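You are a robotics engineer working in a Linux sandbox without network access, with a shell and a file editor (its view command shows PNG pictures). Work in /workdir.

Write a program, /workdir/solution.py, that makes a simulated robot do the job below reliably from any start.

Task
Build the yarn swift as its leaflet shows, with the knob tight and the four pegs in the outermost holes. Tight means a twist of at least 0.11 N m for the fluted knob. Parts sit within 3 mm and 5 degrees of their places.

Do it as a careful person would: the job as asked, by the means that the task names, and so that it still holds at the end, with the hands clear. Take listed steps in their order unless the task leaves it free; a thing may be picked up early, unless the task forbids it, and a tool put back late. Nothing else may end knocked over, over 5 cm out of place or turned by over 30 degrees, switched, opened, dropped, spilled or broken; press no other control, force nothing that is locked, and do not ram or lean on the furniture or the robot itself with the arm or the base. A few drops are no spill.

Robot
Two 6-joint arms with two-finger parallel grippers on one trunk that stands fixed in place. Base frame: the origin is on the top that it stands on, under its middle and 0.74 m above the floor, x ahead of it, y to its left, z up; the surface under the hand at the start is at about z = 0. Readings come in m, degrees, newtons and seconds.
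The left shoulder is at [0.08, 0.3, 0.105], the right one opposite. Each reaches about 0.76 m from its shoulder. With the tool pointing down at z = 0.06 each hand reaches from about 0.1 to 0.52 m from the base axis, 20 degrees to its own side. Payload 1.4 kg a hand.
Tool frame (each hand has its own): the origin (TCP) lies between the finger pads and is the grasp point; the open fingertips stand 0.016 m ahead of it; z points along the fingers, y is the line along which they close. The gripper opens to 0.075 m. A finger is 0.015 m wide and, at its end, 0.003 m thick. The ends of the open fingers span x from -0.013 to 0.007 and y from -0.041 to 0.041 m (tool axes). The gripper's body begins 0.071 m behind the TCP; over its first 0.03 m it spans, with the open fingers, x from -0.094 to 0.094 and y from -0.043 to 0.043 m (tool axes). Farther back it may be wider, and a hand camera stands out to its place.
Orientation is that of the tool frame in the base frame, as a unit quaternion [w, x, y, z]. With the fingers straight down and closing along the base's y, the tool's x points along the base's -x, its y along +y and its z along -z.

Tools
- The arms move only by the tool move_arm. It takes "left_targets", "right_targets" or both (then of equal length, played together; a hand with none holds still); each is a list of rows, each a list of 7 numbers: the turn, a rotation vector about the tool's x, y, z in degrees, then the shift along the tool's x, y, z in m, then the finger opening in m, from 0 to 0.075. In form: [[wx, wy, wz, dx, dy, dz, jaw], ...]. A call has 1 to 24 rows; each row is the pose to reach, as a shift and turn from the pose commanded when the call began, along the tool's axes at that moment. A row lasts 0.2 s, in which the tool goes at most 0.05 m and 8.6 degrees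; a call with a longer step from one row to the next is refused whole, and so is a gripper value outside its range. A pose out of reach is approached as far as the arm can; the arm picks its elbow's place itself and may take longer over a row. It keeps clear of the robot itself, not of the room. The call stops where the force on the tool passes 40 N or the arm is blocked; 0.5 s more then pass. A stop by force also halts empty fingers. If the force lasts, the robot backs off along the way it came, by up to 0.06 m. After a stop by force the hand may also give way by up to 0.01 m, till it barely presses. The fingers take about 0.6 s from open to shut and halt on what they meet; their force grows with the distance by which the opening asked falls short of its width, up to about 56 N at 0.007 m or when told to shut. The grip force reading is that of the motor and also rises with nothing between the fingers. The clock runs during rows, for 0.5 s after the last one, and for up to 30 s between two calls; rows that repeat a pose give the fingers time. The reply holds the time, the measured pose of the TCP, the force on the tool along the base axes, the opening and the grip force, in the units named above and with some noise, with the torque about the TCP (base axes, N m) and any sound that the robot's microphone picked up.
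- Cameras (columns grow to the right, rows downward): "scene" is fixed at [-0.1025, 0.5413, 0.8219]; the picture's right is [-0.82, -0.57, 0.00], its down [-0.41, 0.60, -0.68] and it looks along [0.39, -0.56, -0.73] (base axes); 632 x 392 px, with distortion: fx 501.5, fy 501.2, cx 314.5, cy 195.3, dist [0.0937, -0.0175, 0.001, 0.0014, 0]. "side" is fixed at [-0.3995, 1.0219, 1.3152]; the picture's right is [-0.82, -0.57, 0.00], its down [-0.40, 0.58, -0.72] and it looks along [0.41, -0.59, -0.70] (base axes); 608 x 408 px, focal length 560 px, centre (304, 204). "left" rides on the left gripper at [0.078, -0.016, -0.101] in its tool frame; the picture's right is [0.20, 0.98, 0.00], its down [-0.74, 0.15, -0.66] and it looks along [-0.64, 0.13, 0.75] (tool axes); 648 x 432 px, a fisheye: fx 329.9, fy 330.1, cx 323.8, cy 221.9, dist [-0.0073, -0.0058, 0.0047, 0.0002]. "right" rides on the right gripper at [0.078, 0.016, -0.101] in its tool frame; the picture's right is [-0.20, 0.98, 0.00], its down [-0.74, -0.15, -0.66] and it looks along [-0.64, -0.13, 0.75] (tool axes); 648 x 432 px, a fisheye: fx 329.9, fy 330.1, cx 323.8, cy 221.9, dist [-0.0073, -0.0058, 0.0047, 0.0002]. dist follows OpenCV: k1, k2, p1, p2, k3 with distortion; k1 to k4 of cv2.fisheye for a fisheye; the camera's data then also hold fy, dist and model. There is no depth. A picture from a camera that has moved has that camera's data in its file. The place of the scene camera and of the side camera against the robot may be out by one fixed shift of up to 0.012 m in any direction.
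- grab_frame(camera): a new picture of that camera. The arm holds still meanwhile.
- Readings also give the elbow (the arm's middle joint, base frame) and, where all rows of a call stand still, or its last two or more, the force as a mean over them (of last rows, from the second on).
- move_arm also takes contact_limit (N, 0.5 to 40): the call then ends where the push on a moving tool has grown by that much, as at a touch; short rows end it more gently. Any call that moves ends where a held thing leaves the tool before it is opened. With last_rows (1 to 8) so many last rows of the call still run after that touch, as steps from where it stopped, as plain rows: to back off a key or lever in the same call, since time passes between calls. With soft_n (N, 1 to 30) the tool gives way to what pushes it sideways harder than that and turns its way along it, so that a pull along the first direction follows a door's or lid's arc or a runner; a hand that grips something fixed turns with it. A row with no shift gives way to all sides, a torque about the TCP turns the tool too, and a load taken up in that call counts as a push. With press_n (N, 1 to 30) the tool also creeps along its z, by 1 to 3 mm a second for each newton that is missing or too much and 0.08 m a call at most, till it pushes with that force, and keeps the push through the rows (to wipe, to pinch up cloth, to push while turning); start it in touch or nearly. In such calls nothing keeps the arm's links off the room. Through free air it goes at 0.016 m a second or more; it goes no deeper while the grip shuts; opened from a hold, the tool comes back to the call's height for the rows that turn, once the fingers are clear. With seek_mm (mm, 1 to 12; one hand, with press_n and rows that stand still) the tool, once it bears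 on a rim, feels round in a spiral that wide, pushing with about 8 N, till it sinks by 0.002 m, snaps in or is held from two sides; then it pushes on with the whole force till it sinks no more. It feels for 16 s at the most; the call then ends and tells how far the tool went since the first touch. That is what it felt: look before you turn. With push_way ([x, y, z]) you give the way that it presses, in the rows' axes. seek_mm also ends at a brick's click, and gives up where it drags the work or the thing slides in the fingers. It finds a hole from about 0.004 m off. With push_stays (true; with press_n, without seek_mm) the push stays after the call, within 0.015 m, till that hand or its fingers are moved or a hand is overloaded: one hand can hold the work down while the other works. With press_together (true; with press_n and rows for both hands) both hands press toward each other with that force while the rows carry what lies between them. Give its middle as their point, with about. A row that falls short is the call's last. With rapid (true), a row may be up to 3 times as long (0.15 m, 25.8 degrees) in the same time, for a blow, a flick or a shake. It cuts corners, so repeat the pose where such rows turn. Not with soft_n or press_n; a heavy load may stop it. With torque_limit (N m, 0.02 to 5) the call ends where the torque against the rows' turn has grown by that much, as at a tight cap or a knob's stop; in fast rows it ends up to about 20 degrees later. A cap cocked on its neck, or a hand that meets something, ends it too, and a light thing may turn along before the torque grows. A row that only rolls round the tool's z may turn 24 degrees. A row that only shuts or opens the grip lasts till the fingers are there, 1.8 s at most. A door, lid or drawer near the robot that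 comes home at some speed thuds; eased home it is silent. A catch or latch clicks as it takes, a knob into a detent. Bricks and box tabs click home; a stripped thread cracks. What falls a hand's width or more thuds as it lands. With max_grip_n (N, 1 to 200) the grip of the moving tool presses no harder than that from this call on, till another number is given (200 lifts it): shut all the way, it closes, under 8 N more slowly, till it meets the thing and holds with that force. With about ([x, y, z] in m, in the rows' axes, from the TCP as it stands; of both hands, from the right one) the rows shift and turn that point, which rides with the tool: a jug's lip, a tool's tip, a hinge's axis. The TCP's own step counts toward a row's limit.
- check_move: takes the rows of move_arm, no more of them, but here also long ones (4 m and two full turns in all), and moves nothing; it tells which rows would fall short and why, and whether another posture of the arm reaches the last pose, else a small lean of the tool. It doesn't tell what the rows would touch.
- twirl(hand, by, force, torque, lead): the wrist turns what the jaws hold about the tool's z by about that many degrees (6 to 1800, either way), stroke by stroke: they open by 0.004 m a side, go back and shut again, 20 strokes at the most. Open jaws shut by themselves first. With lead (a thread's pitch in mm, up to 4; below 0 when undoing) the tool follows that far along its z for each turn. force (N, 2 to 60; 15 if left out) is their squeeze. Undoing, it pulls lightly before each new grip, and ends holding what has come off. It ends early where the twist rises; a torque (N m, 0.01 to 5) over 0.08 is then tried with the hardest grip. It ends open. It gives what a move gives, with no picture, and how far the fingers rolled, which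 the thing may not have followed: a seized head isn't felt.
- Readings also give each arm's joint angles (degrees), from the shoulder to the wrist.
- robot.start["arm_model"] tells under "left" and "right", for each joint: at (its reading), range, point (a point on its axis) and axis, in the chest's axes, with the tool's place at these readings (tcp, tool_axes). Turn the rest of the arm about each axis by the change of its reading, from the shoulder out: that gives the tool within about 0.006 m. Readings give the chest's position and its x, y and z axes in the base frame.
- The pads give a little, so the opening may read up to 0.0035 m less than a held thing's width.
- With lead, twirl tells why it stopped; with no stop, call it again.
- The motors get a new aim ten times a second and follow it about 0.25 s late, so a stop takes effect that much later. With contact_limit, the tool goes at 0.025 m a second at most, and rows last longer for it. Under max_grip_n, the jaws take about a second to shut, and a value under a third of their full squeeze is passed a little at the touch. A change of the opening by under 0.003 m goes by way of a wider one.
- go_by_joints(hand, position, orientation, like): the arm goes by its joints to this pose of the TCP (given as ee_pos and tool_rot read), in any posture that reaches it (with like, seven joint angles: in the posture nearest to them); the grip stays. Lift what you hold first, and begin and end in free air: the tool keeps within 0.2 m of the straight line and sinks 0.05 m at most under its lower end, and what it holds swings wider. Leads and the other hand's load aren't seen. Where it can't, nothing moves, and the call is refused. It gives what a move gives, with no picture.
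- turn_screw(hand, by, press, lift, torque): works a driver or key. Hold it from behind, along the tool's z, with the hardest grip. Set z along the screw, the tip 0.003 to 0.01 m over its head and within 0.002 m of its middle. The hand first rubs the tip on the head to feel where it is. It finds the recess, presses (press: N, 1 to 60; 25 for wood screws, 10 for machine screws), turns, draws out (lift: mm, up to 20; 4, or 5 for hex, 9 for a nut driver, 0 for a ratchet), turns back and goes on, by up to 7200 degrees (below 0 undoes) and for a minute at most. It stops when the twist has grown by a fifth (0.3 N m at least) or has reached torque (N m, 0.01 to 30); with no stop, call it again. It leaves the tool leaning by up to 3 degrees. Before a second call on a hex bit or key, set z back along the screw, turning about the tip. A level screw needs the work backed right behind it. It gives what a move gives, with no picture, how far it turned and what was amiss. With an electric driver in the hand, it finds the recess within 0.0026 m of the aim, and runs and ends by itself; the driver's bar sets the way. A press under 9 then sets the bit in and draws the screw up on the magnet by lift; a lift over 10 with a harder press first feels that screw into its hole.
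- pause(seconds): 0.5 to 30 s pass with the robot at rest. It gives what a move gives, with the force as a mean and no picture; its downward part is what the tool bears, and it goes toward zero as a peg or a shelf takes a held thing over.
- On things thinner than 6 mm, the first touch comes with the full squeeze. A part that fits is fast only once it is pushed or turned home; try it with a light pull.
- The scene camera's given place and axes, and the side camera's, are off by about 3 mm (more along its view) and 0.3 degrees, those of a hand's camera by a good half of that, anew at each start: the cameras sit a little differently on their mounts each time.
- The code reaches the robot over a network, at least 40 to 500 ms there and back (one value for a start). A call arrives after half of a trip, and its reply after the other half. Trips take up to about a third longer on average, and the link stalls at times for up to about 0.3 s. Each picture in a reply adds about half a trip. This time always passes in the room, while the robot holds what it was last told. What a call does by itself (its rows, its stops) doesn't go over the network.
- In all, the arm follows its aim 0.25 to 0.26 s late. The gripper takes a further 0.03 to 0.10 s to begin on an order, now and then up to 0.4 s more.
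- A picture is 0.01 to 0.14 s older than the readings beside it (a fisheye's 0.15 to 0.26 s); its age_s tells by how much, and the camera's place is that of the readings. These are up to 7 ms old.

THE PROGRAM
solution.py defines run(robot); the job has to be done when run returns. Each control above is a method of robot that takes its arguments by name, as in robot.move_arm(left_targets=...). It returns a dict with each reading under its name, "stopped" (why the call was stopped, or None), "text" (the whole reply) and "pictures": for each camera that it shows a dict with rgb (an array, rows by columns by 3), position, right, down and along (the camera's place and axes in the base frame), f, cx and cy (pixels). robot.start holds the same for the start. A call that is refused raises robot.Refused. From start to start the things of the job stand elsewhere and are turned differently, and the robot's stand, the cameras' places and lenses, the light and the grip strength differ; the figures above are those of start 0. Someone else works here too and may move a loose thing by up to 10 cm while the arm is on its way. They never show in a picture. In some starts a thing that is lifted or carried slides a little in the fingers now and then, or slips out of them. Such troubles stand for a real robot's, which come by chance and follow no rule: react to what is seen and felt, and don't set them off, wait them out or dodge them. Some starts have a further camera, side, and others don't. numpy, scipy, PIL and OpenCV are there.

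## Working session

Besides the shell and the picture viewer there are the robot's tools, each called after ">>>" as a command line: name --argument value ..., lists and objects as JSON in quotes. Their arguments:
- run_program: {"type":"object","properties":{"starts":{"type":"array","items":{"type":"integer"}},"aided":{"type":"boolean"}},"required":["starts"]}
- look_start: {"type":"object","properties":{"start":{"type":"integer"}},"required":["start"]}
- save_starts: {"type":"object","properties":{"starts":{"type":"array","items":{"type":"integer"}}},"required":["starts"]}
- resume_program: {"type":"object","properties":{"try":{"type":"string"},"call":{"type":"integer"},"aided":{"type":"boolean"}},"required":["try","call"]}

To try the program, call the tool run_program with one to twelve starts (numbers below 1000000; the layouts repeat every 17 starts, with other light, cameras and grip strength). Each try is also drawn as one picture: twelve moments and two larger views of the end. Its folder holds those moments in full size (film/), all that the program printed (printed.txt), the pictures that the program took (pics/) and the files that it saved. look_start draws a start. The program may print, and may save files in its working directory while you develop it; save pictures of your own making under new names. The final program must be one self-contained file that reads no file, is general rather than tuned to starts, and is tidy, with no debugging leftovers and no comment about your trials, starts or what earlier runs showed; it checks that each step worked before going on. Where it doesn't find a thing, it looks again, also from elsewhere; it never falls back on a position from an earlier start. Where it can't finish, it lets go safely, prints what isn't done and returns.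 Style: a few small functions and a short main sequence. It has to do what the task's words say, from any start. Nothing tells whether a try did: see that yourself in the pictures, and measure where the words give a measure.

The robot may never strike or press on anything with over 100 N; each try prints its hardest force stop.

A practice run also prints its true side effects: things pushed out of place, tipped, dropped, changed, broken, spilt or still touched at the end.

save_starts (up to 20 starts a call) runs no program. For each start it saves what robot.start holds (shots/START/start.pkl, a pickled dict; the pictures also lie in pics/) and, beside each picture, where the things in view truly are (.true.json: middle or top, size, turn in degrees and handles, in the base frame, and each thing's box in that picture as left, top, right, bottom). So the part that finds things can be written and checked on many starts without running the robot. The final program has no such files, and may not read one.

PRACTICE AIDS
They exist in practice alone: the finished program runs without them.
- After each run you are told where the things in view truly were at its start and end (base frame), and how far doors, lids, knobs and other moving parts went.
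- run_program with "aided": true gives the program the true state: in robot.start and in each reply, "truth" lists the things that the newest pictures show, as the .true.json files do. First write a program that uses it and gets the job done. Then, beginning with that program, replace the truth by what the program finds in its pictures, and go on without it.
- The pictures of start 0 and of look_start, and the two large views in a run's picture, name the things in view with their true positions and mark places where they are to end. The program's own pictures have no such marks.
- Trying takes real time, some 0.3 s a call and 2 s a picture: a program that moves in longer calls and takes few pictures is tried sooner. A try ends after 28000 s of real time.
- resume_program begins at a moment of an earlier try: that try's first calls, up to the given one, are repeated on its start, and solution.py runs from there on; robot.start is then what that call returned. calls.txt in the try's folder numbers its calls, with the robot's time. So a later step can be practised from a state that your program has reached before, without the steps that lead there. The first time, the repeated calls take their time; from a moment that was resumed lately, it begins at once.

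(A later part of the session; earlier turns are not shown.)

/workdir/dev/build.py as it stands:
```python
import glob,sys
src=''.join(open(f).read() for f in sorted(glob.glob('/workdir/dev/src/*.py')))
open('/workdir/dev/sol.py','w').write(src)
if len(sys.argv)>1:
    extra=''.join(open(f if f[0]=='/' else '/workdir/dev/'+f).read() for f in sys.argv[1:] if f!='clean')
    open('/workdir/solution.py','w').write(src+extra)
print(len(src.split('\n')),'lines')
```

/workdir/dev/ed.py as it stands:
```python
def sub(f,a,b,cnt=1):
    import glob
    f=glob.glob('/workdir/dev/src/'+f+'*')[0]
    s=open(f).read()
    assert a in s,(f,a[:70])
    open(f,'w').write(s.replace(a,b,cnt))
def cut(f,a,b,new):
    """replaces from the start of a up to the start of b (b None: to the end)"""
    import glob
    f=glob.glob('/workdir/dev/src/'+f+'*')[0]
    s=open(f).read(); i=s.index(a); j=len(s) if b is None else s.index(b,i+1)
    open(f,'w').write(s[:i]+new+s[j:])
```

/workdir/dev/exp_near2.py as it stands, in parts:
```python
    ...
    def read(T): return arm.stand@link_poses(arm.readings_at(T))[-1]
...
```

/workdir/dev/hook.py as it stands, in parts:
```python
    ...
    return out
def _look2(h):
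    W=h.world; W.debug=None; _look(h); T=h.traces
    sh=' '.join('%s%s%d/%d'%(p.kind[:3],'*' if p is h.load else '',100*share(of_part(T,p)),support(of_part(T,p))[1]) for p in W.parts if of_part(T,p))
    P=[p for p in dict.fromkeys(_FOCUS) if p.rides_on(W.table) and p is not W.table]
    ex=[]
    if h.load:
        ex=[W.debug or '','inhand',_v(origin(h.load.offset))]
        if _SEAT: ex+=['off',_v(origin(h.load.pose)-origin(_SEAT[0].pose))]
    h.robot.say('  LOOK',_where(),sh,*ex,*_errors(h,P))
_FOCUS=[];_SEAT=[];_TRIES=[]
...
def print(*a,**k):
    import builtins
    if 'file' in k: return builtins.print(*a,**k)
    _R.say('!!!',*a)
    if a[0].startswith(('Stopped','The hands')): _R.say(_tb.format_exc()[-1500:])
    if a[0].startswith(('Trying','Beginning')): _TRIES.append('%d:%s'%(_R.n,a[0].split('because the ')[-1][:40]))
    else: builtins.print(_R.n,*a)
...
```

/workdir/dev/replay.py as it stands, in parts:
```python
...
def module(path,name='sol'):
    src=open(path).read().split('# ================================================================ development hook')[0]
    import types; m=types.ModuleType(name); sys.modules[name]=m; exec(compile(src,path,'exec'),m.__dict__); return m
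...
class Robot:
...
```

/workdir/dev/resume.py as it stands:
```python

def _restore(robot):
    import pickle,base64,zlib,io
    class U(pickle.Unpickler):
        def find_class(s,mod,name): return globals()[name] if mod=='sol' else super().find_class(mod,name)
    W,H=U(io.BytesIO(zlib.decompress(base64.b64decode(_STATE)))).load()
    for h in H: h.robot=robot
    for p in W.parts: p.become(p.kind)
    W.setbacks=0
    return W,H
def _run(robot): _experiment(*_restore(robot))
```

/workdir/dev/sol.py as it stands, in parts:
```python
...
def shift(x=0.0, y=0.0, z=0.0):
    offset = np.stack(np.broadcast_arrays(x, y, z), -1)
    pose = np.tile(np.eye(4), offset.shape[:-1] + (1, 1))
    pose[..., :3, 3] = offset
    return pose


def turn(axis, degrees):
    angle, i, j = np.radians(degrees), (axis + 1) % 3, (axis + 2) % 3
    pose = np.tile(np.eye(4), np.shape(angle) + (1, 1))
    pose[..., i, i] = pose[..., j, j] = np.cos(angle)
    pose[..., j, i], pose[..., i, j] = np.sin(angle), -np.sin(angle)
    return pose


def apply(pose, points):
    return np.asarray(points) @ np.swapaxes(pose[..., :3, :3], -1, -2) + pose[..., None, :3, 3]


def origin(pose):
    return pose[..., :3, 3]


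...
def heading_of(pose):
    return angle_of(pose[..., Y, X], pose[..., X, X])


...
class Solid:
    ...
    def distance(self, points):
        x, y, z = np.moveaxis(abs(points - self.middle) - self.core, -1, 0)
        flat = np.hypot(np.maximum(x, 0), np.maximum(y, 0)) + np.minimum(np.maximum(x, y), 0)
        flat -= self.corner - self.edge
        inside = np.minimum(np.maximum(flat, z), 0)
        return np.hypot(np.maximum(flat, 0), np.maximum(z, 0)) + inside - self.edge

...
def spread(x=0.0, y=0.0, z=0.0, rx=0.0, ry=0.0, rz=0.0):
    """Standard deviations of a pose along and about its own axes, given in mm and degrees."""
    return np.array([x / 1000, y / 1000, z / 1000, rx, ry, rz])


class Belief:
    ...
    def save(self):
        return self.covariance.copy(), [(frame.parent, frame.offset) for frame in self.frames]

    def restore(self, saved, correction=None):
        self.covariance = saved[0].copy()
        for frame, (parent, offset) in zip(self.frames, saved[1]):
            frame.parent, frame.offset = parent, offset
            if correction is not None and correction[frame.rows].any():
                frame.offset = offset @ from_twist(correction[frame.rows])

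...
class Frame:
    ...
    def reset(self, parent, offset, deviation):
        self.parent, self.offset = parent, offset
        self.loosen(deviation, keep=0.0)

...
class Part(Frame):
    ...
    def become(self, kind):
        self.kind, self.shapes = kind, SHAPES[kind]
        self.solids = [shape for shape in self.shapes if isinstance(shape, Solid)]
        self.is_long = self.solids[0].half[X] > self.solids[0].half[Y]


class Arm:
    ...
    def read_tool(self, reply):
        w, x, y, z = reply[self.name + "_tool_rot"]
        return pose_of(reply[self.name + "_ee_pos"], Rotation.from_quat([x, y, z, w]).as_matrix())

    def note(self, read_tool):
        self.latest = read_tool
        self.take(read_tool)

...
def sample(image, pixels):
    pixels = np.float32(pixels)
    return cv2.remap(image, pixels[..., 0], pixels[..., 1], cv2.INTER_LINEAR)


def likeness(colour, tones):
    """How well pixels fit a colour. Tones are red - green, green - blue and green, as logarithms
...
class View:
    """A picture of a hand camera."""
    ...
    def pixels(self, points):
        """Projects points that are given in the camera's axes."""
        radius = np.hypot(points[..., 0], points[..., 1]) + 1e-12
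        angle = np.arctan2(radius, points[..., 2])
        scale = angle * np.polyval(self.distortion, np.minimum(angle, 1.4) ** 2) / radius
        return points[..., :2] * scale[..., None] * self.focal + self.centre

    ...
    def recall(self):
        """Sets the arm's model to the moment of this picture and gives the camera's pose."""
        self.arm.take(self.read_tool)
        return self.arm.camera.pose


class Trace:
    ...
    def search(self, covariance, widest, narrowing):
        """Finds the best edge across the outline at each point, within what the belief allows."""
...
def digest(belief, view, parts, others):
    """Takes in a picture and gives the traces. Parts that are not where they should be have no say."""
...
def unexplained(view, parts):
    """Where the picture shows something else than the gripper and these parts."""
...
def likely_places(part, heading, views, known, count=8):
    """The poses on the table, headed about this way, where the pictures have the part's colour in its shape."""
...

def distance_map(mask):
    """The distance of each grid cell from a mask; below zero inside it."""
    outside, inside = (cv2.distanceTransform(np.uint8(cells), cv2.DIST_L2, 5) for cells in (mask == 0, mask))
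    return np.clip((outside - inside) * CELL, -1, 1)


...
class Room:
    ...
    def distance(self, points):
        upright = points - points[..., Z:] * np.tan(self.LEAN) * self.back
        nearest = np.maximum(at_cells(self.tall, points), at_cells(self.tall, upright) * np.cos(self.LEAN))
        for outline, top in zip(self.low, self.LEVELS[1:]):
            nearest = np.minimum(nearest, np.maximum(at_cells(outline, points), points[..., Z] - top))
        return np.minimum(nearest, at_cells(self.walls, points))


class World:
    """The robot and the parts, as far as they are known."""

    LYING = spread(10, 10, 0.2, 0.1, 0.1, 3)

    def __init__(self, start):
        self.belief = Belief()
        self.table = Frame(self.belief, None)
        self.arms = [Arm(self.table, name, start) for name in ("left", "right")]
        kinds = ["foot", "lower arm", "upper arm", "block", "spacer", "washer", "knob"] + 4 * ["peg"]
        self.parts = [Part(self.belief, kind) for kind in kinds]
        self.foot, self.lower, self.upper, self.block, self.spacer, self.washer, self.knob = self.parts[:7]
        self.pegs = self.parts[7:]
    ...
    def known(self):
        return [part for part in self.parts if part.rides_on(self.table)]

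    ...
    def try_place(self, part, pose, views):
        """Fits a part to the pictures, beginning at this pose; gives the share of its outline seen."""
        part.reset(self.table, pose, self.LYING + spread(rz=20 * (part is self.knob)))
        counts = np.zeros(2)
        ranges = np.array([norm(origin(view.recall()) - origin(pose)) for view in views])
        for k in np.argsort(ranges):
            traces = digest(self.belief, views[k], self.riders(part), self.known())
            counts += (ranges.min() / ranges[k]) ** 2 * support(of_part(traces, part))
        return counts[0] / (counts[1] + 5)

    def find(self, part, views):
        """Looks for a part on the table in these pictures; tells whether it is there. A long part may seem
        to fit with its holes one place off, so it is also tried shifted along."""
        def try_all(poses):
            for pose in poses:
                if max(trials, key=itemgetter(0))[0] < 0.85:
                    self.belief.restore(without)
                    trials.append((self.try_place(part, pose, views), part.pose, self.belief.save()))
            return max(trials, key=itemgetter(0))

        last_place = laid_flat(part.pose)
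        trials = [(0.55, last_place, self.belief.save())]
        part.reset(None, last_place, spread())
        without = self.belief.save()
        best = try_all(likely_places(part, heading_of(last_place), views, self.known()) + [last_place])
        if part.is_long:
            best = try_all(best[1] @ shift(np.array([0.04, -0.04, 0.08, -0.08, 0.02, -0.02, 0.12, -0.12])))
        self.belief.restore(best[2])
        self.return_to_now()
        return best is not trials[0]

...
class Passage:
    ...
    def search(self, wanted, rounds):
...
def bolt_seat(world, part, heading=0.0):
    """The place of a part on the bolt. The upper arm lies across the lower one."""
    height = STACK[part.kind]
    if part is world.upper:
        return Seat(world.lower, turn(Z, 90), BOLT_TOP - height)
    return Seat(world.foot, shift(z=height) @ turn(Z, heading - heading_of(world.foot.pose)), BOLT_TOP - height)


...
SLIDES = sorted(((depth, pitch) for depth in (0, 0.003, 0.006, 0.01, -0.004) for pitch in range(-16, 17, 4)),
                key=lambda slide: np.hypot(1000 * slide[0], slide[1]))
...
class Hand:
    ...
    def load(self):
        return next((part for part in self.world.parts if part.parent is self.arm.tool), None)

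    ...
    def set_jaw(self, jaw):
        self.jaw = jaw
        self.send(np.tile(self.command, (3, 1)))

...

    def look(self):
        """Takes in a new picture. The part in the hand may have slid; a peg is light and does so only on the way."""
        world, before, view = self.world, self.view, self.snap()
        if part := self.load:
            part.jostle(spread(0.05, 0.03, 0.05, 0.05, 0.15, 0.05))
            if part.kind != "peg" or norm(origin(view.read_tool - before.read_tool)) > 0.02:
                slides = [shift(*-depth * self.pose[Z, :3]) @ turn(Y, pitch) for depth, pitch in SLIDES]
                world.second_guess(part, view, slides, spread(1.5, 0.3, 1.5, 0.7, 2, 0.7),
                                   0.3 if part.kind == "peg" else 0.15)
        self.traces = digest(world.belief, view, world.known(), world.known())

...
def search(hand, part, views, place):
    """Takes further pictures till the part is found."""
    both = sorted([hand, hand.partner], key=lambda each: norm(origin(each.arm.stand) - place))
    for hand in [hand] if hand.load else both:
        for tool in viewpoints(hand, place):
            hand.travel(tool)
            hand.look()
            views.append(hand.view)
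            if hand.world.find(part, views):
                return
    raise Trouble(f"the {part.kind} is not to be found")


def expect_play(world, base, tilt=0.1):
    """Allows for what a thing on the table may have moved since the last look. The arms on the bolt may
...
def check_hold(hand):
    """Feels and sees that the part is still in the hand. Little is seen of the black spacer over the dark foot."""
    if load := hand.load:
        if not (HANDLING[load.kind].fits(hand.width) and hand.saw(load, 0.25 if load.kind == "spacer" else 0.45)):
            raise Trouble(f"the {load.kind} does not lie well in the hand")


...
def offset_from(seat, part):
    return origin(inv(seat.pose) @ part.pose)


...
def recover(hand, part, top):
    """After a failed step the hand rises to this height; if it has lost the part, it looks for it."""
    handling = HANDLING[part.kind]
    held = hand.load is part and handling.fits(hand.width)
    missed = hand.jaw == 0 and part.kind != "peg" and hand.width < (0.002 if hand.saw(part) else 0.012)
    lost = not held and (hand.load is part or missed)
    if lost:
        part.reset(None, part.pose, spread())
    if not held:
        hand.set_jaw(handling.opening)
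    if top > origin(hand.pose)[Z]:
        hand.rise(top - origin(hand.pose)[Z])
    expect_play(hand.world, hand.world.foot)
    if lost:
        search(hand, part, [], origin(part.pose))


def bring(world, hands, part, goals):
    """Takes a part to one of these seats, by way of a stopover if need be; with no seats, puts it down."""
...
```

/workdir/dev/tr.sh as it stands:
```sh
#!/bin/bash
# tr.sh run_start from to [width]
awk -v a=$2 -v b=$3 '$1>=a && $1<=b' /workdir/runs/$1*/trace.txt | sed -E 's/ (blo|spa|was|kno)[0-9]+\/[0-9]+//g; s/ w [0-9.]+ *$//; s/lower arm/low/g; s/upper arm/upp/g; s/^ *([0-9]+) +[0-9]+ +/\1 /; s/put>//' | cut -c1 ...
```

View /tmp/s.png

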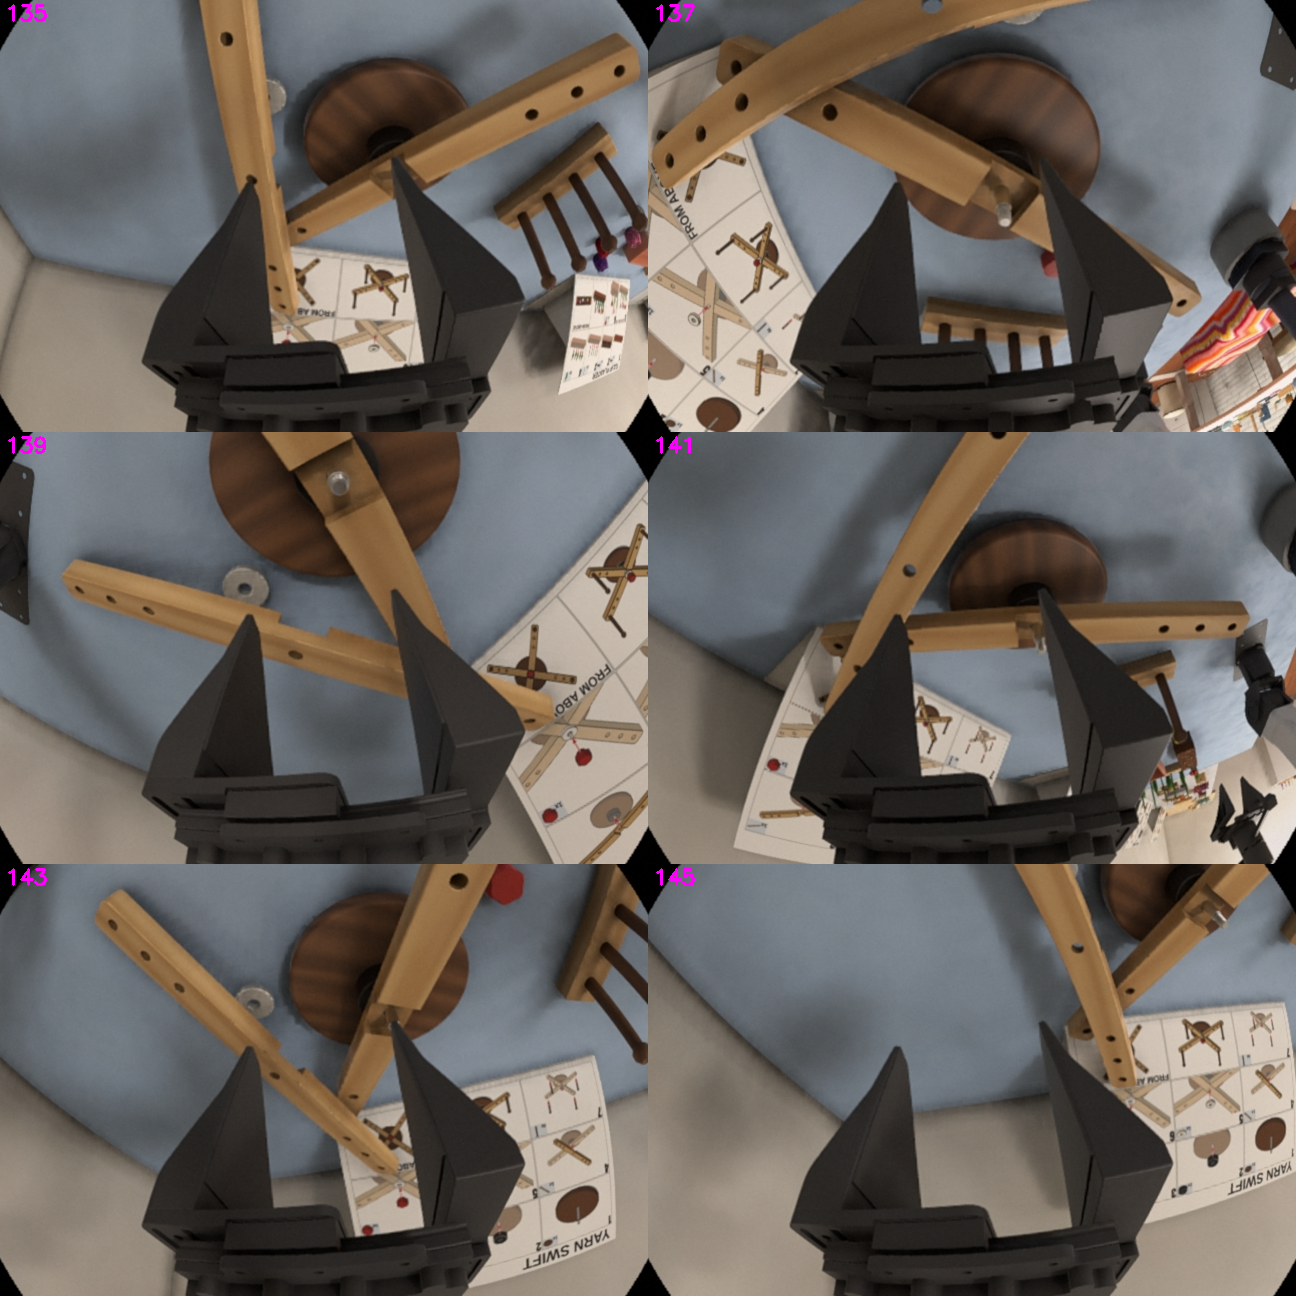

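```bash
cd /workdir/dev; python - <<'E'
from ed import *
sub('40','''def distance_map(mask):''','''def leaning_places(part, flat_places, views, known):
    """Near each of these places, the pose in which a bar that leans on something best covers its colour."""
    points = np.array([[x, y, 0.012] for x in np.linspace(-0.25, 0.25, 26) for y in (-0.035, -0.009, 0.009, 0.035)])
    inside = part.solids[0].distance(points) < 0
    layers = [(2 * likeness("light wood", view.tones) - 1) * unexplained(view, known) for view in views]
    cameras, random = [inv(view.recall()) for view in views], np.random.default_rng(0)
    for place in flat_places:
        best = np.zeros((5, 1))
        for size in 0.6 ** np.arange(6):
            guesses = best + size * random.normal(size=(5, 2000)) * [[0.06], [0.03], [0.01], [8], [8]]
            x, y, z, yaw, pitch = guesses
            poses = place @ shift(x, y, abs(z) + 0.22 * abs(np.radians(pitch))) @ turn(Z, yaw) @ turn(Y, pitch)
            seen = np.array([sample(layer, view.pixels(apply(camera @ poses, points)))
                             for view, camera, layer in zip(views, cameras, layers)])
            k = np.argmax(np.where(inside, seen, -np.maximum(seen, 0)).sum((0, 2)))
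            best = guesses[:, [k]]
        yield from poses[k] @ turn(X, [0, 15, -15])


def distance_map(mask):''')
E
python build.py; cat > t_lean.py <<'E'
from replay import *
import time
m=module('sol.py'); run='/workdir/runs/040_start104'
W,H=pickle.load(open(run+'/state_131.pkl','rb')); R=Robot(run)
for p in W.parts: p.become(p.kind)
arms={a.name:a for a in W.arms}; k=0; views=[]; tone={h.arm.name:h.view.table for h in H}; rgbs=[]
for n,(name,kw,r) in enumerate(R.log,1):
    if name=='move_arm':
        if n>131:
            a=[x for x in arms if x+'_targets' in kw][0]; arms[a].note(arms[a].read_tool(r)); jaw=r[a+'_gripper_width']
    else:
        if n>131 and n<146:
            c=list(r['pictures'])[0]; pic=dict(r['pictures'][c]); pic['rgb']=np.array(Image.open(R.pics[k]).convert('RGB'))
            v=m.View(arms[c],pic,jaw,tone[c]); m.digest(W.belief,v,W.known(),W.known()); views.append(v); rgbs.append(pic['rgb'])
        k+=1
part=W.upper; true=np.array([0.375,-0.208,0.049]); saved=W.belief.save()
for sel in eval(sys.argv[1]):
    V=[views[i] for i in sel]; W.belief.restore(saved); t=time.time()
    flat=m.likely_places(part,m.heading_of(part.pose),V,W.known(),3); print('views',sel,len(flat))
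    for pose in list(m.leaning_places(part,flat,V,W.known())):
        W.belief.restore(saved); W.LYING=m.spread(10,10,8,6,3,3); s=W.try_place(part,pose,V)
        f=lambda P:'%s %s'%(np.round(1000*(m.apply(P,[[0,0,0.01]])[0]-true)),np.round(m.Rotation.from_matrix(P[:3,:3]).as_euler('ZYX',degrees=True)))
        print('  ',f(pose),'->',f(part.pose),'%.2f'%s)
    print('  %.1fs'%(time.time()-t))
E
OMP_NUM_THREADS=1 OPENBLAS_NUM_THREADS=1 python t_lean.py "[[0],[0,1],[0,1,2],[0,1,2,3],[2],[4]]"
```

```text
2001 lines
views [0] 3
   [211.  74.  26.] [12. 15.  0.] -> [219.  70.  27.] [11. 17.  7.] 0.45
   [212.  72.  26.] [12. 15. 15.] -> [215.  70.  28.] [11. 17. 11.] 0.47
   [211.  77.  26.] [ 12.  15. -15.] -> [212.  70.  25.] [ 11.  15. -15.] 0.41
   [235.  82.  16.] [11. 14.  0.] -> [240.  76.  18.] [11. 17.  7.] 0.50
   [235.  80.  15.] [11. 14. 15.] -> [239.  75.  19.] [11. 16. 11.] 0.53
   [234.  85.  15.] [ 11.  14. -15.] -> [238.  79.  10.] [12. 19.  1.] 0.43
   [219.  77.  23.] [11. 15. -0.] -> [226.  72.  24.] [11. 17.  4.] 0.50
   [220.  74.  23.] [11. 15. 15.] -> [223.  72.  25.] [11. 17. 12.] 0.53
   [219.  79.  23.] [ 11.  15. -15.] -> [227.  71.  25.] [11. 17. -1.] 0.47
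  2.2s
views [0, 1] 3
   [ 78.  28. -11.] [19. -2.  0.] -> [39. 14.  8.] [19. -9. 15.] 0.59
   [ 79.  25. -12.] [19. -2. 15.] -> [40. 13.  6.] [19. -9. 15.] 0.63
   [ 77.  30. -12.] [ 19.  -2. -15.] -> [ 77.  30. -12.] [ 19.  -2. -15.] 0.34
   [115.  42.   4.] [18.  9. -0.] -> [108.  35.  22.] [20.  6.  6.] 0.47
   [116.  39.   3.] [18.  9. 15.] -> [108.  36.  22.] [20.  6.  8.] 0.47
   [115.  44.   3.] [ 18.   9. -15.] -> [115.  44.   3.] [ 18.   9. -15.] 0.28
   [137.  48.   1.] [18. 10. -0.] -> [137.  48.   1.] [18. 10. -0.] 0.36
   [138.  45.   1.] [18. 10. 15.] -> [138.  45.   1.] [18. 10. 15.] 0.33
   [136.  50.   1.] [ 18.  10. -15.] -> [136.  50.   1.] [ 18.  10. -15.] 0.17
  4.5s
views [0, 1, 2] 3
   [48. 15. -2.] [21. -9.  0.] -> [38. 13.  7.] [19. -9. 15.] 0.63
   [49. 13. -3.] [21. -9. 15.] -> [38. 13.  7.] [19. -9. 16.] 0.62
   [47. 17. -3.] [ 21.  -9. -15.] -> [39. 10.  1.] [18. -8. 15.] 0.47
   [66. 24.  4.] [21. -9.  0.] -> [74. 26. 13.] [19. -9. 16.] 0.57
   [67. 21.  4.] [21. -9. 15.] -> [74. 26. 13.] [19. -9. 16.] 0.56
   [65. 26.  4.] [ 21.  -9. -15.] -> [60. 19. 14.] [19. -8. -7.] 0.27
   [-114.  -36.  -17.] [16. -4. -0.] -> [-112.  -38.  -19.] [19. -9. 16.] 0.60
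   [-114.  -39.  -17.] [16. -4. 15.] -> [-112.  -39.  -19.] [19. -9. 16.] 0.63
   [-115.  -34.  -17.] [ 16.  -4. -15.] -> [-119.  -37.    0.] [ 18.  -6. -16.] 0.35
  5.9s
views [0, 1, 2, 3] 3
   [-11.  -2.  -3.] [21. -9.  0.] -> [ 0. -1.  0.] [19. -9. 16.] 0.69
   [-10.  -4.  -4.] [21. -9. 15.] -> [ 0. -0.  0.] [19. -9. 16.] 0.92
   [-11.   1.  -4.] [ 21.  -9. -15.] -> [-0.  0.  0.] [19. -9. 16.] 0.79
   [55. 16. -3.] [21. -8.  0.] -> [39. 13.  6.] [19. -9. 16.] 0.62
   [56. 13. -4.] [21. -8. 15.] -> [39. 13.  6.] [19. -9. 16.] 0.62
   [54. 18. -4.] [ 21.  -8. -15.] -> [39. 13.  6.] [19. -9. 15.] 0.54
   [56. 16. -4.] [21. -9. -0.] -> [39. 13.  6.] [19. -9. 15.] 0.63
   [57. 13. -4.] [21. -9. 15.] -> [39. 13.  6.] [19. -9. 16.] 0.62
   [55. 18. -4.] [ 21.  -9. -15.] -> [54. 20. -5.] [ 19. -11. -15.] 0.37
  7.0s
views [2] 3
   [ -1. -27. -37.] [11. -0.  0.] -> [ -4. -18. -21.] [17. -6. 16.] 0.59
   [ -1. -29. -37.] [11. -0. 15.] -> [ -2. -23. -25.] [15. -5. 16.] 0.59
   [ -2. -24. -37.] [ 11.  -0. -15.] -> [ -2. -24. -37.] [ 11.  -0. -15.] 0.31
   [ -2. -27. -37.] [11. -0.  0.] -> [ -3. -16. -20.] [17. -6. 15.] 0.62
   [ -1. -30. -37.] [11. -0. 15.] -> [ -2. -22. -25.] [15. -5. 16.] 0.59
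   [ -3. -25. -37.] [ 11.  -0. -15.] -> [ -3. -25. -37.] [ 11.  -0. -15.] 0.38
   [ -1. -29. -38.] [11.  0.  0.] -> [ -1. -11. -14.] [17. -8. 16.] 0.51
   [ -0. -32. -38.] [11.  0. 15.] -> [ -2. -23. -26.] [15. -5. 16.] 0.59
   [ -1. -27. -38.] [ 11.   0. -15.] -> [ -0. -15. -18.] [ 17.  -7. -21.] 0.44
  3.1s
views [4] 3
   [-57. -30. -25.] [8. 4. 0.] -> [-57. -30. -25.] [8. 4. 0.] 0.33
   [-57. -32. -25.] [ 8.  4. 15.] -> [-57. -32. -25.] [ 8.  4. 15.] 0.33
   [-58. -27. -25.] [  8.   4. -15.] -> [-58. -27. -25.] [  8.   4. -15.] 0.33
   [-51. -35. -38.] [9. 0. 0.] -> [-51. -35. -38.] [9. 0. 0.] 0.33
   [-51. -38. -38.] [ 9.  0. 15.] -> [-51. -38. -38.] [ 9.  0. 15.] 0.32
   [-52. -33. -38.] [  9.   0. -15.] -> [-52. -33. -38.] [  9.   0. -15.] 0.33
   [-7. 10. 15.] [ 20. -12.   0.] -> [-8. 14. 19.] [ 23. -14.  15.] 0.67
   [-6.  7. 15.] [ 20. -12.  15.] -> [-6. 11. 15.] [ 22. -13.  15.] 0.67
   [-8. 12. 15.] [ 20. -12. -15.] -> [-9. 14. 19.] [ 24. -15.  14.] 0.67
  3.7s
```

```bash
cd /workdir/dev; python - <<'E'
from ed import *
sub('40','''        """Fits a part to the pictures, beginning at this pose; gives the share of its outline seen."""
        part.reset(self.table, pose, self.LYING + spread(rz=20 * (part is self.knob)))
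        counts = np.zeros(2)
''','''        """Fits a part to the pictures, beginning at this pose; gives the share of its outline seen.
        A part that leans on something is freer to fit, so its share counts less."""
        leans, counts = origin(pose)[Z] > 0.002, np.zeros(2)
        part.reset(self.table, pose, (self.LEANING if leans else self.LYING) + spread(rz=20 * (part is self.knob)))
''')
sub('40','''        return counts[0] / (counts[1] + 5)
''','''        return counts[0] / (counts[1] + 5) - 0.2 * leans
''')
sub('40','''    LYING = spread(10, 10, 0.2, 0.1, 0.1, 3)
''','''    LYING, LEANING = spread(10, 10, 0.2, 0.1, 0.1, 3), spread(10, 10, 8, 6, 3, 3)
''')
sub('40','''        best = try_all(likely_places(part, heading_of(last_place), views, self.known()) + [last_place])
''','''        places = likely_places(part, heading_of(last_place), views, self.known())
        best = try_all(places + [last_place])
        if best[0] < 0.7 and part in (self.lower, self.upper) and self.room and len(views) > 1:
            self.belief.restore(without)
            best = try_all(list(leaning_places(part, places[:3], views, self.known())))
''')
sub('60','''    def look(self):
        """Takes in a new picture. The part in the hand may have slid; a peg is light and does so only on the way."""''','''    def look(self, most_pitch=16):
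        """Takes in a new picture. The part in the hand may have slid; a peg is light and does so only on the way."""''')
sub('60','''                slides = [shift(*-depth * self.pose[Z, :3]) @ turn(Y, pitch) for depth, pitch in SLIDES]
''','''                slides = [shift(*-depth * self.pose[Z, :3]) @ turn(Y, pitch)
                          for depth, pitch in SLIDES if abs(pitch) <= most_pitch]
''')
sub('70','''    hand.look()
    check_hold(hand)
    return offset_from(seat, hand.load)[Z]''','''    hand.look(most_pitch=4)
    check_hold(hand)
    return offset_from(seat, hand.load)[Z]''')
E
sed -i 's/def _look2(h):/def _look2(h,**k):/; s/W.debug=None; _look(h);/W.debug=None; _look(h,**k);/' hook.py
cat > exp_l.py <<'E'

def _experiment(W,H):
    hands={h.arm:h for h in H}; h=H[1]; part=W.upper; _FOCUS[:]=[part]
    try:
        h.set_jaw(0.06); expect_play(W,W.foot); search(h,part,[],origin(part.pose))
        bring(W,hands,part,[bolt_seat(W,part)]); print('done')
    except Trouble as e: print('Stopped '+str(e))
E
python build.py; python lint.py; python build.py hook.py resume.py /workdir/runs/040_start104/state_131.py exp_l.py
```

```text
2007 lines
unused top run
2007 lines
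```

>>> resume_program --try "runs/040_start104" --call 131 --aided true

```text
start 104: the program ran to its end; ended at 289 s after 5 calls; force stops 0; side effects: none; picture: runs/041_start104/film.png
truly, at the start (base frame, m): swift foot middle [0.408, -0.046, 0.045], turned -117.0 degrees; thick spacer middle [0.399, -0.2, 0.011], turned -107.0 degrees; nylon washer middle [0.325, -0.215, 0.004], turned 68.0 degrees; lower swift arm middle [0.364, 0.295, 0.01], turned -3.0 degrees; upper swift arm middle [0.375, -0.319, 0.01], turned 173.0 degrees; swift peg middle [0.247, 0.167, 0.072], turned -104.0 degrees; swift peg middle [0.291, 0.156, 0.072], turned -104.0 degrees; swift peg middle [0.334, 0.145, 0.072], turned -104.0 degrees; swift peg middle [0.378, 0.134, 0.072], turned -104.0 degrees; fluted knob middle [0.26, 0.022, 0.013], turned 84.0 degrees; tulip bloom middle [0.4, 0.45, 0.02], turned -90.0 degrees; peg block middle [0.313, 0.151, 0.012], turned -104.0 degrees; tulip bloom middle [0.3, 0.45, 0.02], turned -90.0 degrees; tulip bloom middle [0.35, 0.525, 0.02], turned -90.0 degrees; tulip bloom middle [0.45, 0.525, 0.02], turned -90.0 degrees; tulip bloom middle [0.25, 0.525, 0.02], turned -90.0 degrees
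truly, at the end (base frame, m): swift foot middle [0.332, -0.095, 0.045], turned -118.0 degrees; thick spacer middle [0.331, -0.095, 0.037], turned -108.0 degrees; nylon washer middle [0.325, -0.215, 0.004], turned 68.0 degrees; lower swift arm middle [0.332, -0.096, 0.061], turned -28.0 degrees; upper swift arm middle [0.375, -0.208, 0.049], turned -161.0 degrees; swift peg middle [0.247, 0.167, 0.072], turned -104.0 degrees; swift peg middle [0.291, 0.156, 0.072], turned -104.0 degrees; swift peg middle [0.334, 0.145, 0.072], turned -104.0 degrees; swift peg middle [0.378, 0.134, 0.072], turned -104.0 degrees; fluted knob middle [0.26, 0.022, 0.013], turned 84.0 degrees; tulip bloom middle [0.25, 0.525, 0.02], turned -90.0 degrees; tulip bloom middle [0.3, 0.45, 0.02], turned -90.0 degrees; tulip bloom middle [0.35, 0.525, 0.02], turned -90.0 degrees; tulip bloom middle [0.4, 0.45, 0.02], turned -90.0 degrees; peg block middle [0.313, 0.151, 0.012], turned -104.0 degrees; leaflet middle [0.645, 0.006, 0.133], turned -90.0 degrees
5 Stopped no hand can bring the upper arm to its place
5 retries 0 calls 5 sim 289 real 26
```

```bash
cd /workdir/dev; cat ../runs/041_start104/trace.txt | cut -c1-260
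```

```text
  1   279 r set_jaw 3 tcp [377.2 -118.1 128.8] lag [-0.1 -0.0 -0.0 0.1 0.1 0.2] miss [0.1 0.1 -1.4] w 60.5 
  2   281 r search>travel 6 tcp [267.3 -186.3 169.0] lag [-0.1 -0.5 0.2 0.1 -0.3 0.4] miss [1.0 1.4 -1.0] w 60.5 
  3   281   LOOK search foo91/40 low37/83 blo100/40 spa18/27 was38/50 kno0/10 peg97/48 peg100/54 peg100/54 peg98/50
  3   281   FIND upper arm False 1 [0.27 0.06 0.16 0.05 0.11 0.07 0.04 0.05 0.13 0.07] [354.0 -139.9 111.7]
  4   289 r search>travel 13 tcp [355.0 -140.5 130.4] lag [0.3 0.2 -0.1 0.1 -0.3 0.1] miss [0.5 -1.0 0.4] w 60.5 
  5   289   LOOK search foo86/40 low38/98 blo97/40 spa5/20 was65/23 kno80/5
  5   289   FIND upper arm True 2 [0.22 0.19 0.21 0.30 0.03 0.39 0.46 0.18 0.16 0.21 0.16 0.41 0.64 0.05 0.52 0.41 0.27 0.30 0.52 0.64 0.07 0.28] [674.3 -102.1 88.2]
  5   289 !!! Stopped no hand can bring the upper arm to its place
  5   289 Traceback (most recent call last):
  File "solution.py", line 2114, in _experiment
    bring(W,hands,part,[bolt_seat(W,part)]); print('done')
    ~~~~~^^^^^^^^^^^^^^^^^^^^^^^^^^^^^^^^^^
  File "solution.py", line 1806, in bring
    arm, grip, seat, spin = plan_move(world, part, goals if in_this_grip < 3 else [], failures)
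                            ~~~~~~~~~^^^^^^^^^^^^^^^^^^^^^^^^^^^^^^^^^^^^^^^^^^^^^^^^^^^^^^^^^^
  File "solution.py", line 1270, in plan_move
    raise Trouble(f"no hand can bring the {part.kind} to its place")
<run_path>.Trouble: no hand can bring the upper arm to its place

  5   289 !!! retries 0 calls 5 sim 289 real 26
```

```bash
cd /workdir/dev; python - <<'E'
from ed import *
sub('40','''        return counts[0] / (counts[1] + 5) - 0.2 * leans
''','''        return counts[0] / (counts[1] + 5 + 40 * leans) - 0.1 * leans
''')
s=open('t_lean.py').read()
s=s[:s.index('for sel in')]+'''
tp=m.World.try_place; out=[]
def tp2(W,p,pose,V):
    r=tp(W,p,pose,V); out.append((r,m.apply(p.pose,[[0,0,0.01]])[0]-true)); return r
m.World.try_place=tp2
for sel in eval(sys.argv[1]):
    V=[views[i] for i in sel]; W.belief.restore(saved); t=time.time(); out[:]=[]
    r=W.find(part,V); print(sel,r,np.round(1000*(m.apply(part.pose,[[0,0,0.01]])[0]-true)),'%.1fs'%(time.time()-t),' '.join('%.2f(%d)'%(a,1000*m.norm(b)) for a,b in sorted(out,key=lambda o:-o[0])[:6]))
'''
open('t_lean2.py','w').write(s.replace('n<146','n<154'))
E
python build.py; (OMP_NUM_THREADS=1 OPENBLAS_NUM_THREADS=1 python t_lean2.py "[[0,1],[0,1,2],[0,1,2,3],[1,2],[2,3],[3,4],[0,4],[0,3],[1,3],[1,4]]" > /tmp/a.txt &  OMP_NUM_THREADS=1 OPENBLAS_NUM_THREADS=1 python t_lean2.py "[[0,2],[2,4],[4,5],[0,5],[1,5],[0,1,3],[0,1,4],[7,9],[0,7],[5,7,9]]" >/tmp/b.txt; wait); cat /tmp/a.txt /tmp/b.txt
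```

```text
2007 lines
[0, 1] False [-21.  68.  73.] 12.5s 0.36(118) 0.31(42) 0.23(354) 0.23(79) 0.22(376) 0.21(88)
[0, 1, 2] False [-21.  68.  73.] 18.4s 0.43(119) 0.42(120) 0.41(40) 0.39(40) 0.35(79) 0.33(67)
[0, 1, 2, 3] True [-0. -1.  0.] 20.1s 0.68(0) 0.67(0) 0.61(0) 0.49(119) 0.48(39) 0.45(0)
[1, 2] True [0. 0. 0.] 10.8s 0.62(0) 0.62(0) 0.62(0) 0.58(0) 0.55(0) 0.44(39)
[2, 3] True [ 0. -1.  0.] 8.6s 0.61(1) 0.60(1) 0.48(117) 0.47(119) 0.45(41) 0.44(2)
[3, 4] True [ 1. -0.  0.] 9.4s 0.61(0) 0.61(0) 0.60(1) 0.59(0) 0.59(0) 0.58(1)
[0, 4] True [-1. -0.  1.] 11.2s 0.63(1) 0.63(0) 0.56(2) 0.49(1) 0.48(39) 0.45(120)
[0, 3] True [-119.  245.  -39.] 9.3s 0.68(274) 0.63(279) 0.63(312) 0.57(380) 0.56(380) 0.56(344)
[1, 3] False [-21.  68.  73.] 11.2s 0.29(229) 0.28(39) 0.26(120) 0.24(279) 0.17(99) 0.16(97)
[1, 4] True [-1.  0.  0.] 11.0s 0.60(0) 0.60(0) 0.60(0) 0.60(0) 0.60(0) 0.46(120)
[0, 2] True [-0. -0.  0.] 10.1s 0.60(0) 0.60(0) 0.60(0) 0.60(0) 0.49(120) 0.45(1)
[2, 4] False [-21.  68.  73.] 17.8s 0.44(44) 0.43(56) 0.42(56) 0.42(56) 0.42(46) 0.36(48)
[4, 5] True [ 0. -0.  1.] 11.3s 0.63(0) 0.63(0) 0.61(0) 0.61(0) 0.61(0) 0.60(0)
[0, 5] False [-21.  68.  73.] 10.1s 0.35(82) 0.35(78) 0.34(77) 0.34(78) 0.32(78) 0.30(79)
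[1, 5] False [-21.  68.  73.] 9.3s 0.27(116) 0.25(116) 0.22(154) 0.19(155) 0.15(263) 0.15(155)
[0, 1, 3] False [-21.  68.  73.] 15.4s 0.46(380) 0.43(41) 0.43(41) 0.41(274) 0.37(42) 0.34(77)
[0, 1, 4] True [-1. -0.  0.] 14.6s 0.64(0) 0.63(0) 0.63(0) 0.63(0) 0.44(40) 0.44(41)
[7, 9] False [-21.  68.  73.] 8.5s 0.35(131) 0.32(370) 0.30(123) 0.29(123) 0.28(851) 0.28(782)
[0, 7] False [-21.  68.  73.] 10.3s 0.35(61) 0.33(651) 0.33(120) 0.31(120) 0.30(90) 0.27(79)
[5, 7, 9] False [-21.  68.  73.] 11.3s 0.33(133) 0.28(851) 0.27(369) 0.27(760) 0.27(782) 0.27(946)
```

```bash
cd /workdir/dev; python - <<'E'
from ed import *
sub('70','''    expect_play(hand.world, hand.world.foot)
    if lost:''','''    expect_play(hand.world, hand.world.foot, tilt=4 if lost else 0.1)
    if lost:''')
E
sed -i 's/expect_play(W,W.foot)/expect_play(W,W.foot,4)/' exp_l.py
python build.py; python lint.py; python build.py hook.py resume.py /workdir/runs/040_start104/state_131.py exp_l.py
```

```text
2007 lines
unused top run
2007 lines
```

>>> resume_program --try "runs/040_start104" --call 131 --aided true

```text
start 104: the program ran to its end; ended at 364 s after 36 calls; force stops 0; side effects: none; picture: runs/042_start104/film.png
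truly, at the start (base frame, m): swift foot middle [0.408, -0.046, 0.045], turned -117.0 degrees; thick spacer middle [0.399, -0.2, 0.011], turned -107.0 degrees; nylon washer middle [0.325, -0.215, 0.004], turned 68.0 degrees; lower swift arm middle [0.364, 0.295, 0.01], turned -3.0 degrees; upper swift arm middle [0.375, -0.319, 0.01], turned 173.0 degrees; swift peg middle [0.247, 0.167, 0.072], turned -104.0 degrees; swift peg middle [0.291, 0.156, 0.072], turned -104.0 degrees; swift peg middle [0.334, 0.145, 0.072], turned -104.0 degrees; swift peg middle [0.378, 0.134, 0.072], turned -104.0 degrees; fluted knob middle [0.26, 0.022, 0.013], turned 84.0 degrees; tulip bloom middle [0.4, 0.45, 0.02], turned -90.0 degrees; peg block middle [0.313, 0.151, 0.012], turned -104.0 degrees; tulip bloom middle [0.3, 0.45, 0.02], turned -90.0 degrees; tulip bloom middle [0.35, 0.525, 0.02], turned -90.0 degrees; tulip bloom middle [0.45, 0.525, 0.02], turned -90.0 degrees; tulip bloom middle [0.25, 0.525, 0.02], turned -90.0 degrees
truly, at the end (base frame, m): swift foot middle [0.332, -0.095, 0.045], turned -118.0 degrees; thick spacer middle [0.331, -0.095, 0.037], turned -108.0 degrees; nylon washer middle [0.325, -0.215, 0.004], turned 68.0 degrees; lower swift arm middle [0.331, -0.095, 0.058], turned -28.0 degrees; upper swift arm middle [0.331, -0.094, 0.058], turned -118.0 degrees; swift peg middle [0.247, 0.167, 0.072], turned -104.0 degrees; swift peg middle [0.291, 0.156, 0.072], turned -104.0 degrees; swift peg middle [0.334, 0.145, 0.072], turned -104.0 degrees; swift peg middle [0.378, 0.134, 0.072], turned -104.0 degrees; fluted knob middle [0.26, 0.022, 0.013], turned 84.0 degrees; tulip bloom middle [0.25, 0.525, 0.02], turned -90.0 degrees; tulip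 bloom middle [0.3, 0.45, 0.02], turned -90.0 degrees; tulip bloom middle [0.35, 0.525, 0.02], turned -90.0 degrees; peg block middle [0.313, 0.151, 0.012], turned -104.0 degrees; tulip bloom middle [0.4, 0.45, 0.02], turned -90.0 degrees; soil pad middle [0.245, 0.75, 0.026], turned -90.0 degrees
36 done
36 retries 0 calls 36 sim 363 real 126
```

```bash
cd /workdir/dev; ./tr.sh 042_start104 0 200 250
```

```text
1 r set_jaw 3 tcp [377.2 -118.1 128.8] lag [-0.1 -0.0 -0.0 0.1 0.1 0.2] miss [0.1 0.1 -1.4]
2 r search>travel 6 tcp [267.3 -186.3 169.0] lag [-0.1 -0.5 0.2 0.1 -0.3 0.4] miss [1.0 1.4 -1.0]
3 LOOK search foo95/40 low88/94 peg97/48 peg100/54 peg100/54 peg96/51
3 FIND upp False 1 [0.28 0.25 0.22 0.06 0.05 0.13 0.09 0.02 0.03 0.14 0.10] [354.0 -139.9 111.7]
4 r search>travel 13 tcp [354.1 -139.5 131.9] lag [0.1 0.2 -0.2 0.1 -0.1 0.1] miss [-0.0 -0.3 0.0]
5 LOOK search foo82/40 low66/95
5 FIND upp False 2 [0.22 0.26 0.19 0.11 0.15 0.13 0.15 0.25 0.20 0.09 0.18 0.52 0.20 0.10 0.06 0.12 0.09 0.08 0.06 0.10 0.09] [354.0 -139.9 111.7]
6 r search>travel 24 tcp [354.0 -139.7 129.5] lag [-0.2 0.0 -0.1 0.2 0.3 0.3] miss [0.1 0.2 -0.4]
7 LOOK search foo100/40 low82/40
7 FIND upp True 3 [0.24 0.30 0.29 0.14 0.02 0.20 0.07 0.43 0.64 0.15 0.39 0.65 0.34 0.35 0.42 0.19 0.41 0.46 0.35 0.31 0.64 0.65 0.40 0.41] [375.0 -205.7 39.4]
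7 === PICK upp right [375.0 -205.7 39.4] posture [15.39 0.29 0.05 0.86 18.77 16.80]
8 r pick>travel 12 tcp [343.5 -223.0 100.6] lag [0.1 -0.4 0.3 -0.1 -0.1 0.2] miss [1.1 -0.3 -0.4]
9 LOOK pick foo86/40 upp90/85 low84/58 peg100/31 peg96/44 peg100/54 upp err [-1.1 -1.5 -0.5] tilt 18.7/19 yaw 0.3
10 r pick>settle 4 tcp [341.8 -223.3 76.6] lag [-0.2 0.2 -0.0 0.0 0.4 -0.2] miss [-0.0 -0.0 0.7]
11 LOOK pick foo78/40 upp92/68 low82/47 peg100/20 peg100/40 peg98/54 upp err [-1.9 -1.7 -0.3] tilt 18.7/19 yaw 0.2
12 r pick>settle 4 tcp [342.2 -223.9 52.5] lag [-0.1 0.0 0.3 -0.2 0.5 -0.1] miss [1.2 -0.4 1.3]
13 r pick>settle 4 tcp [342.3 -223.7 52.1] lag [-0.1 -0.0 0.4 -0.2 0.5 -0.1] miss [1.3 -0.4 1.2]
14 r pick>settle 4 tcp [340.5 -222.9 51.1] lag [-0.1 -0.0 0.2 -0.2 0.2 0.3] miss [-0.5 0.3 0.0]
15 r pick>set_jaw 3 tcp [340.6 -222.9 51.1] lag [-0.1 0.0 0.2 -0.1 0.2 0.2] miss [-0.4 0.4 0.0]
16 r pick>settle 6 tcp [336.3 -224.3 93.7] lag [0.0 -0.9 -0.5 -0.4 0.1 0.5] miss [-4.8 -0.8 -7.8]
17 r pick>settle 4 tcp [337.5 -224.5 96.0] lag [0.1 -0.9 0.1 -0.8 0.2 0.5] miss [-3.6 -1.2 -5.1]
18 r pick>settle 4 tcp [340.3 -224.5 99.4] lag [0.0 -0.9 0.0 -0.8 0.7 0.2] miss [-0.8 -1.2 -1.6]
19 LOOK pick foo88/40 upp*93/59 low9/47 peg100/32 peg100/44 peg100/53  inhand [-30.5 -0.1 23.7] upp err [-0.8 -1.6 -0.5] tilt 18.3/19 yaw -0.3
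19 === PUT upp right [330.8 -95.0 49.0] posture [34.04 0.31 0.07 27.31 12.46 6.55]
20 r travel 13 tcp [315.9 -127.5 122.6] lag [0.2 -0.5 -0.4 -0.3 0.2 0.1] miss [-0.5 -1.0 -1.3]
21 LOOK align foo91/40 upp*100/59 low99/112 peg95/55 peg97/42  inhand [-30.5 -0.1 23.9] off [-0.4 -0.2 58.6] upp err [-1.2 -1.6 1.0] tilt 6.7/7 yaw -0.4 low err [-0.6 -0.6 0.5] tilt 0.1/0 yaw 0.6
22 r align>settle 5 tcp [314.8 -126.6 113.1] lag [0.3 -0.8 -0.0 -0.6 -0.1 0.3] miss [-0.1 -0.6 -1.3]
23 LOOK align foo78/40 upp*99/59 low99/114 peg90/52 peg100/23  inhand [-30.5 -0.1 23.8] off [0.0 -0.8 46.6] upp err [-1.5 -0.9 1.1] tilt 0.6/1 yaw -0.6 low err [-0.6 -0.1 0.5] tilt 0.1/0 yaw 0.5
24 r align>settle 3 tcp [314.7 -126.1 113.4] lag [0.3 -0.9 0.1 -0.7 -0.1 0.4] miss [0.0 -0.6 -1.3]
25 r slide_down 4 tcp [313.9 -126.7 97.7] lag [0.2 -0.7 -0.2 -0.6 -0.1 0.4] miss [-0.9 -1.2 -1.6]
26 LOOK slide_down foo78/40 upp*100/59 low99/115 peg93/56 peg100/18  inhand [-30.5 -0.1 23.8] off [-1.0 -1.3 31.1] upp err [-1.5 -1.3 1.7] tilt 0.5/1 yaw -0.6 low err [-0.6 -0.0 0.5] tilt 0.2/0 yaw 0.5
27 r slide_down 4 tcp [314.6 -126.0 84.9] lag [0.2 -0.5 0.2 -0.8 -0.0 0.4] miss [-0.2 -0.6 1.3]
28 LOOK slide_down foo72/40 upp*92/50 low99/115 peg92/56 peg100/16  inhand [-30.4 -0.1 23.8] off [-0.2 -0.5 18.9] upp err [-0.8 -0.5 1.5] tilt 0.4/1 yaw -0.6 low err [-0.6 0.1 0.5] tilt 0.2/0 yaw 0.5
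29 r slide_down 4 tcp [314.1 -125.7 72.8] lag [0.2 -0.3 -0.0 -0.7 -0.0 0.2] miss [-0.7 -0.4 1.4]
30 LOOK slide_down foo67/40 upp*90/50 low99/99 peg85/56 peg100/12  inhand [-30.4 -0.1 23.8] off [-0.6 -0.6 6.7] upp err [-1.1 -0.3 1.3] tilt 0.6/2 yaw -0.6 low err [-0.5 0.4 0.6] tilt 0.2/0 yaw 0.5
31 r slide_down 4 tcp [314.4 -125.8 67.4] lag [0.2 0.1 0.1 -1.0 0.1 0.3] miss [-0.5 -0.9 3.9]
32 LOOK slide_down foo62/40 upp*88/50 low98/81 peg89/56 peg100/11  inhand [-30.3 -0.1 23.7] off [-0.6 -0.7 1.3] upp err [-1.1 -0.5 0.9] tilt 0.7/2 yaw 0.3 low err [-0.4 0.2 0.6] tilt 0.2/0 yaw -0.4
33 r  3 tcp [314.4 -126.1 67.7] lag [0.1 -0.7 0.2 -0.7 0.3 0.4] miss [0.2 -0.3 0.2]
34 r set_jaw 3 tcp [315.4 -125.2 68.4] lag [0.0 -0.6 0.3 -0.5 0.3 0.4] miss [-0.1 -1.7 -2.1]
35 r rise 7 tcp [316.0 -125.7 123.9] lag [0.1 -0.2 -0.2 0.2 0.1 -0.1] miss [0.3 -0.5 -2.0]
36 LOOK check_seat foo81/40 upp90/76 low99/112 peg97/39 upp err [-0.7 -1.1 0.5] tilt 0.2/0 yaw 0.4 low err [-0.6 -0.2 0.5] tilt 0.0/0 yaw 0.6
36 !!! done
36 !!! retries 0 calls 36 sim 363 real 126
```

```bash
cd /workdir/dev; python build.py; cp sol.py versions/v10.py; python build.py hook.py
```

```text
2007 lines
2007 lines
```

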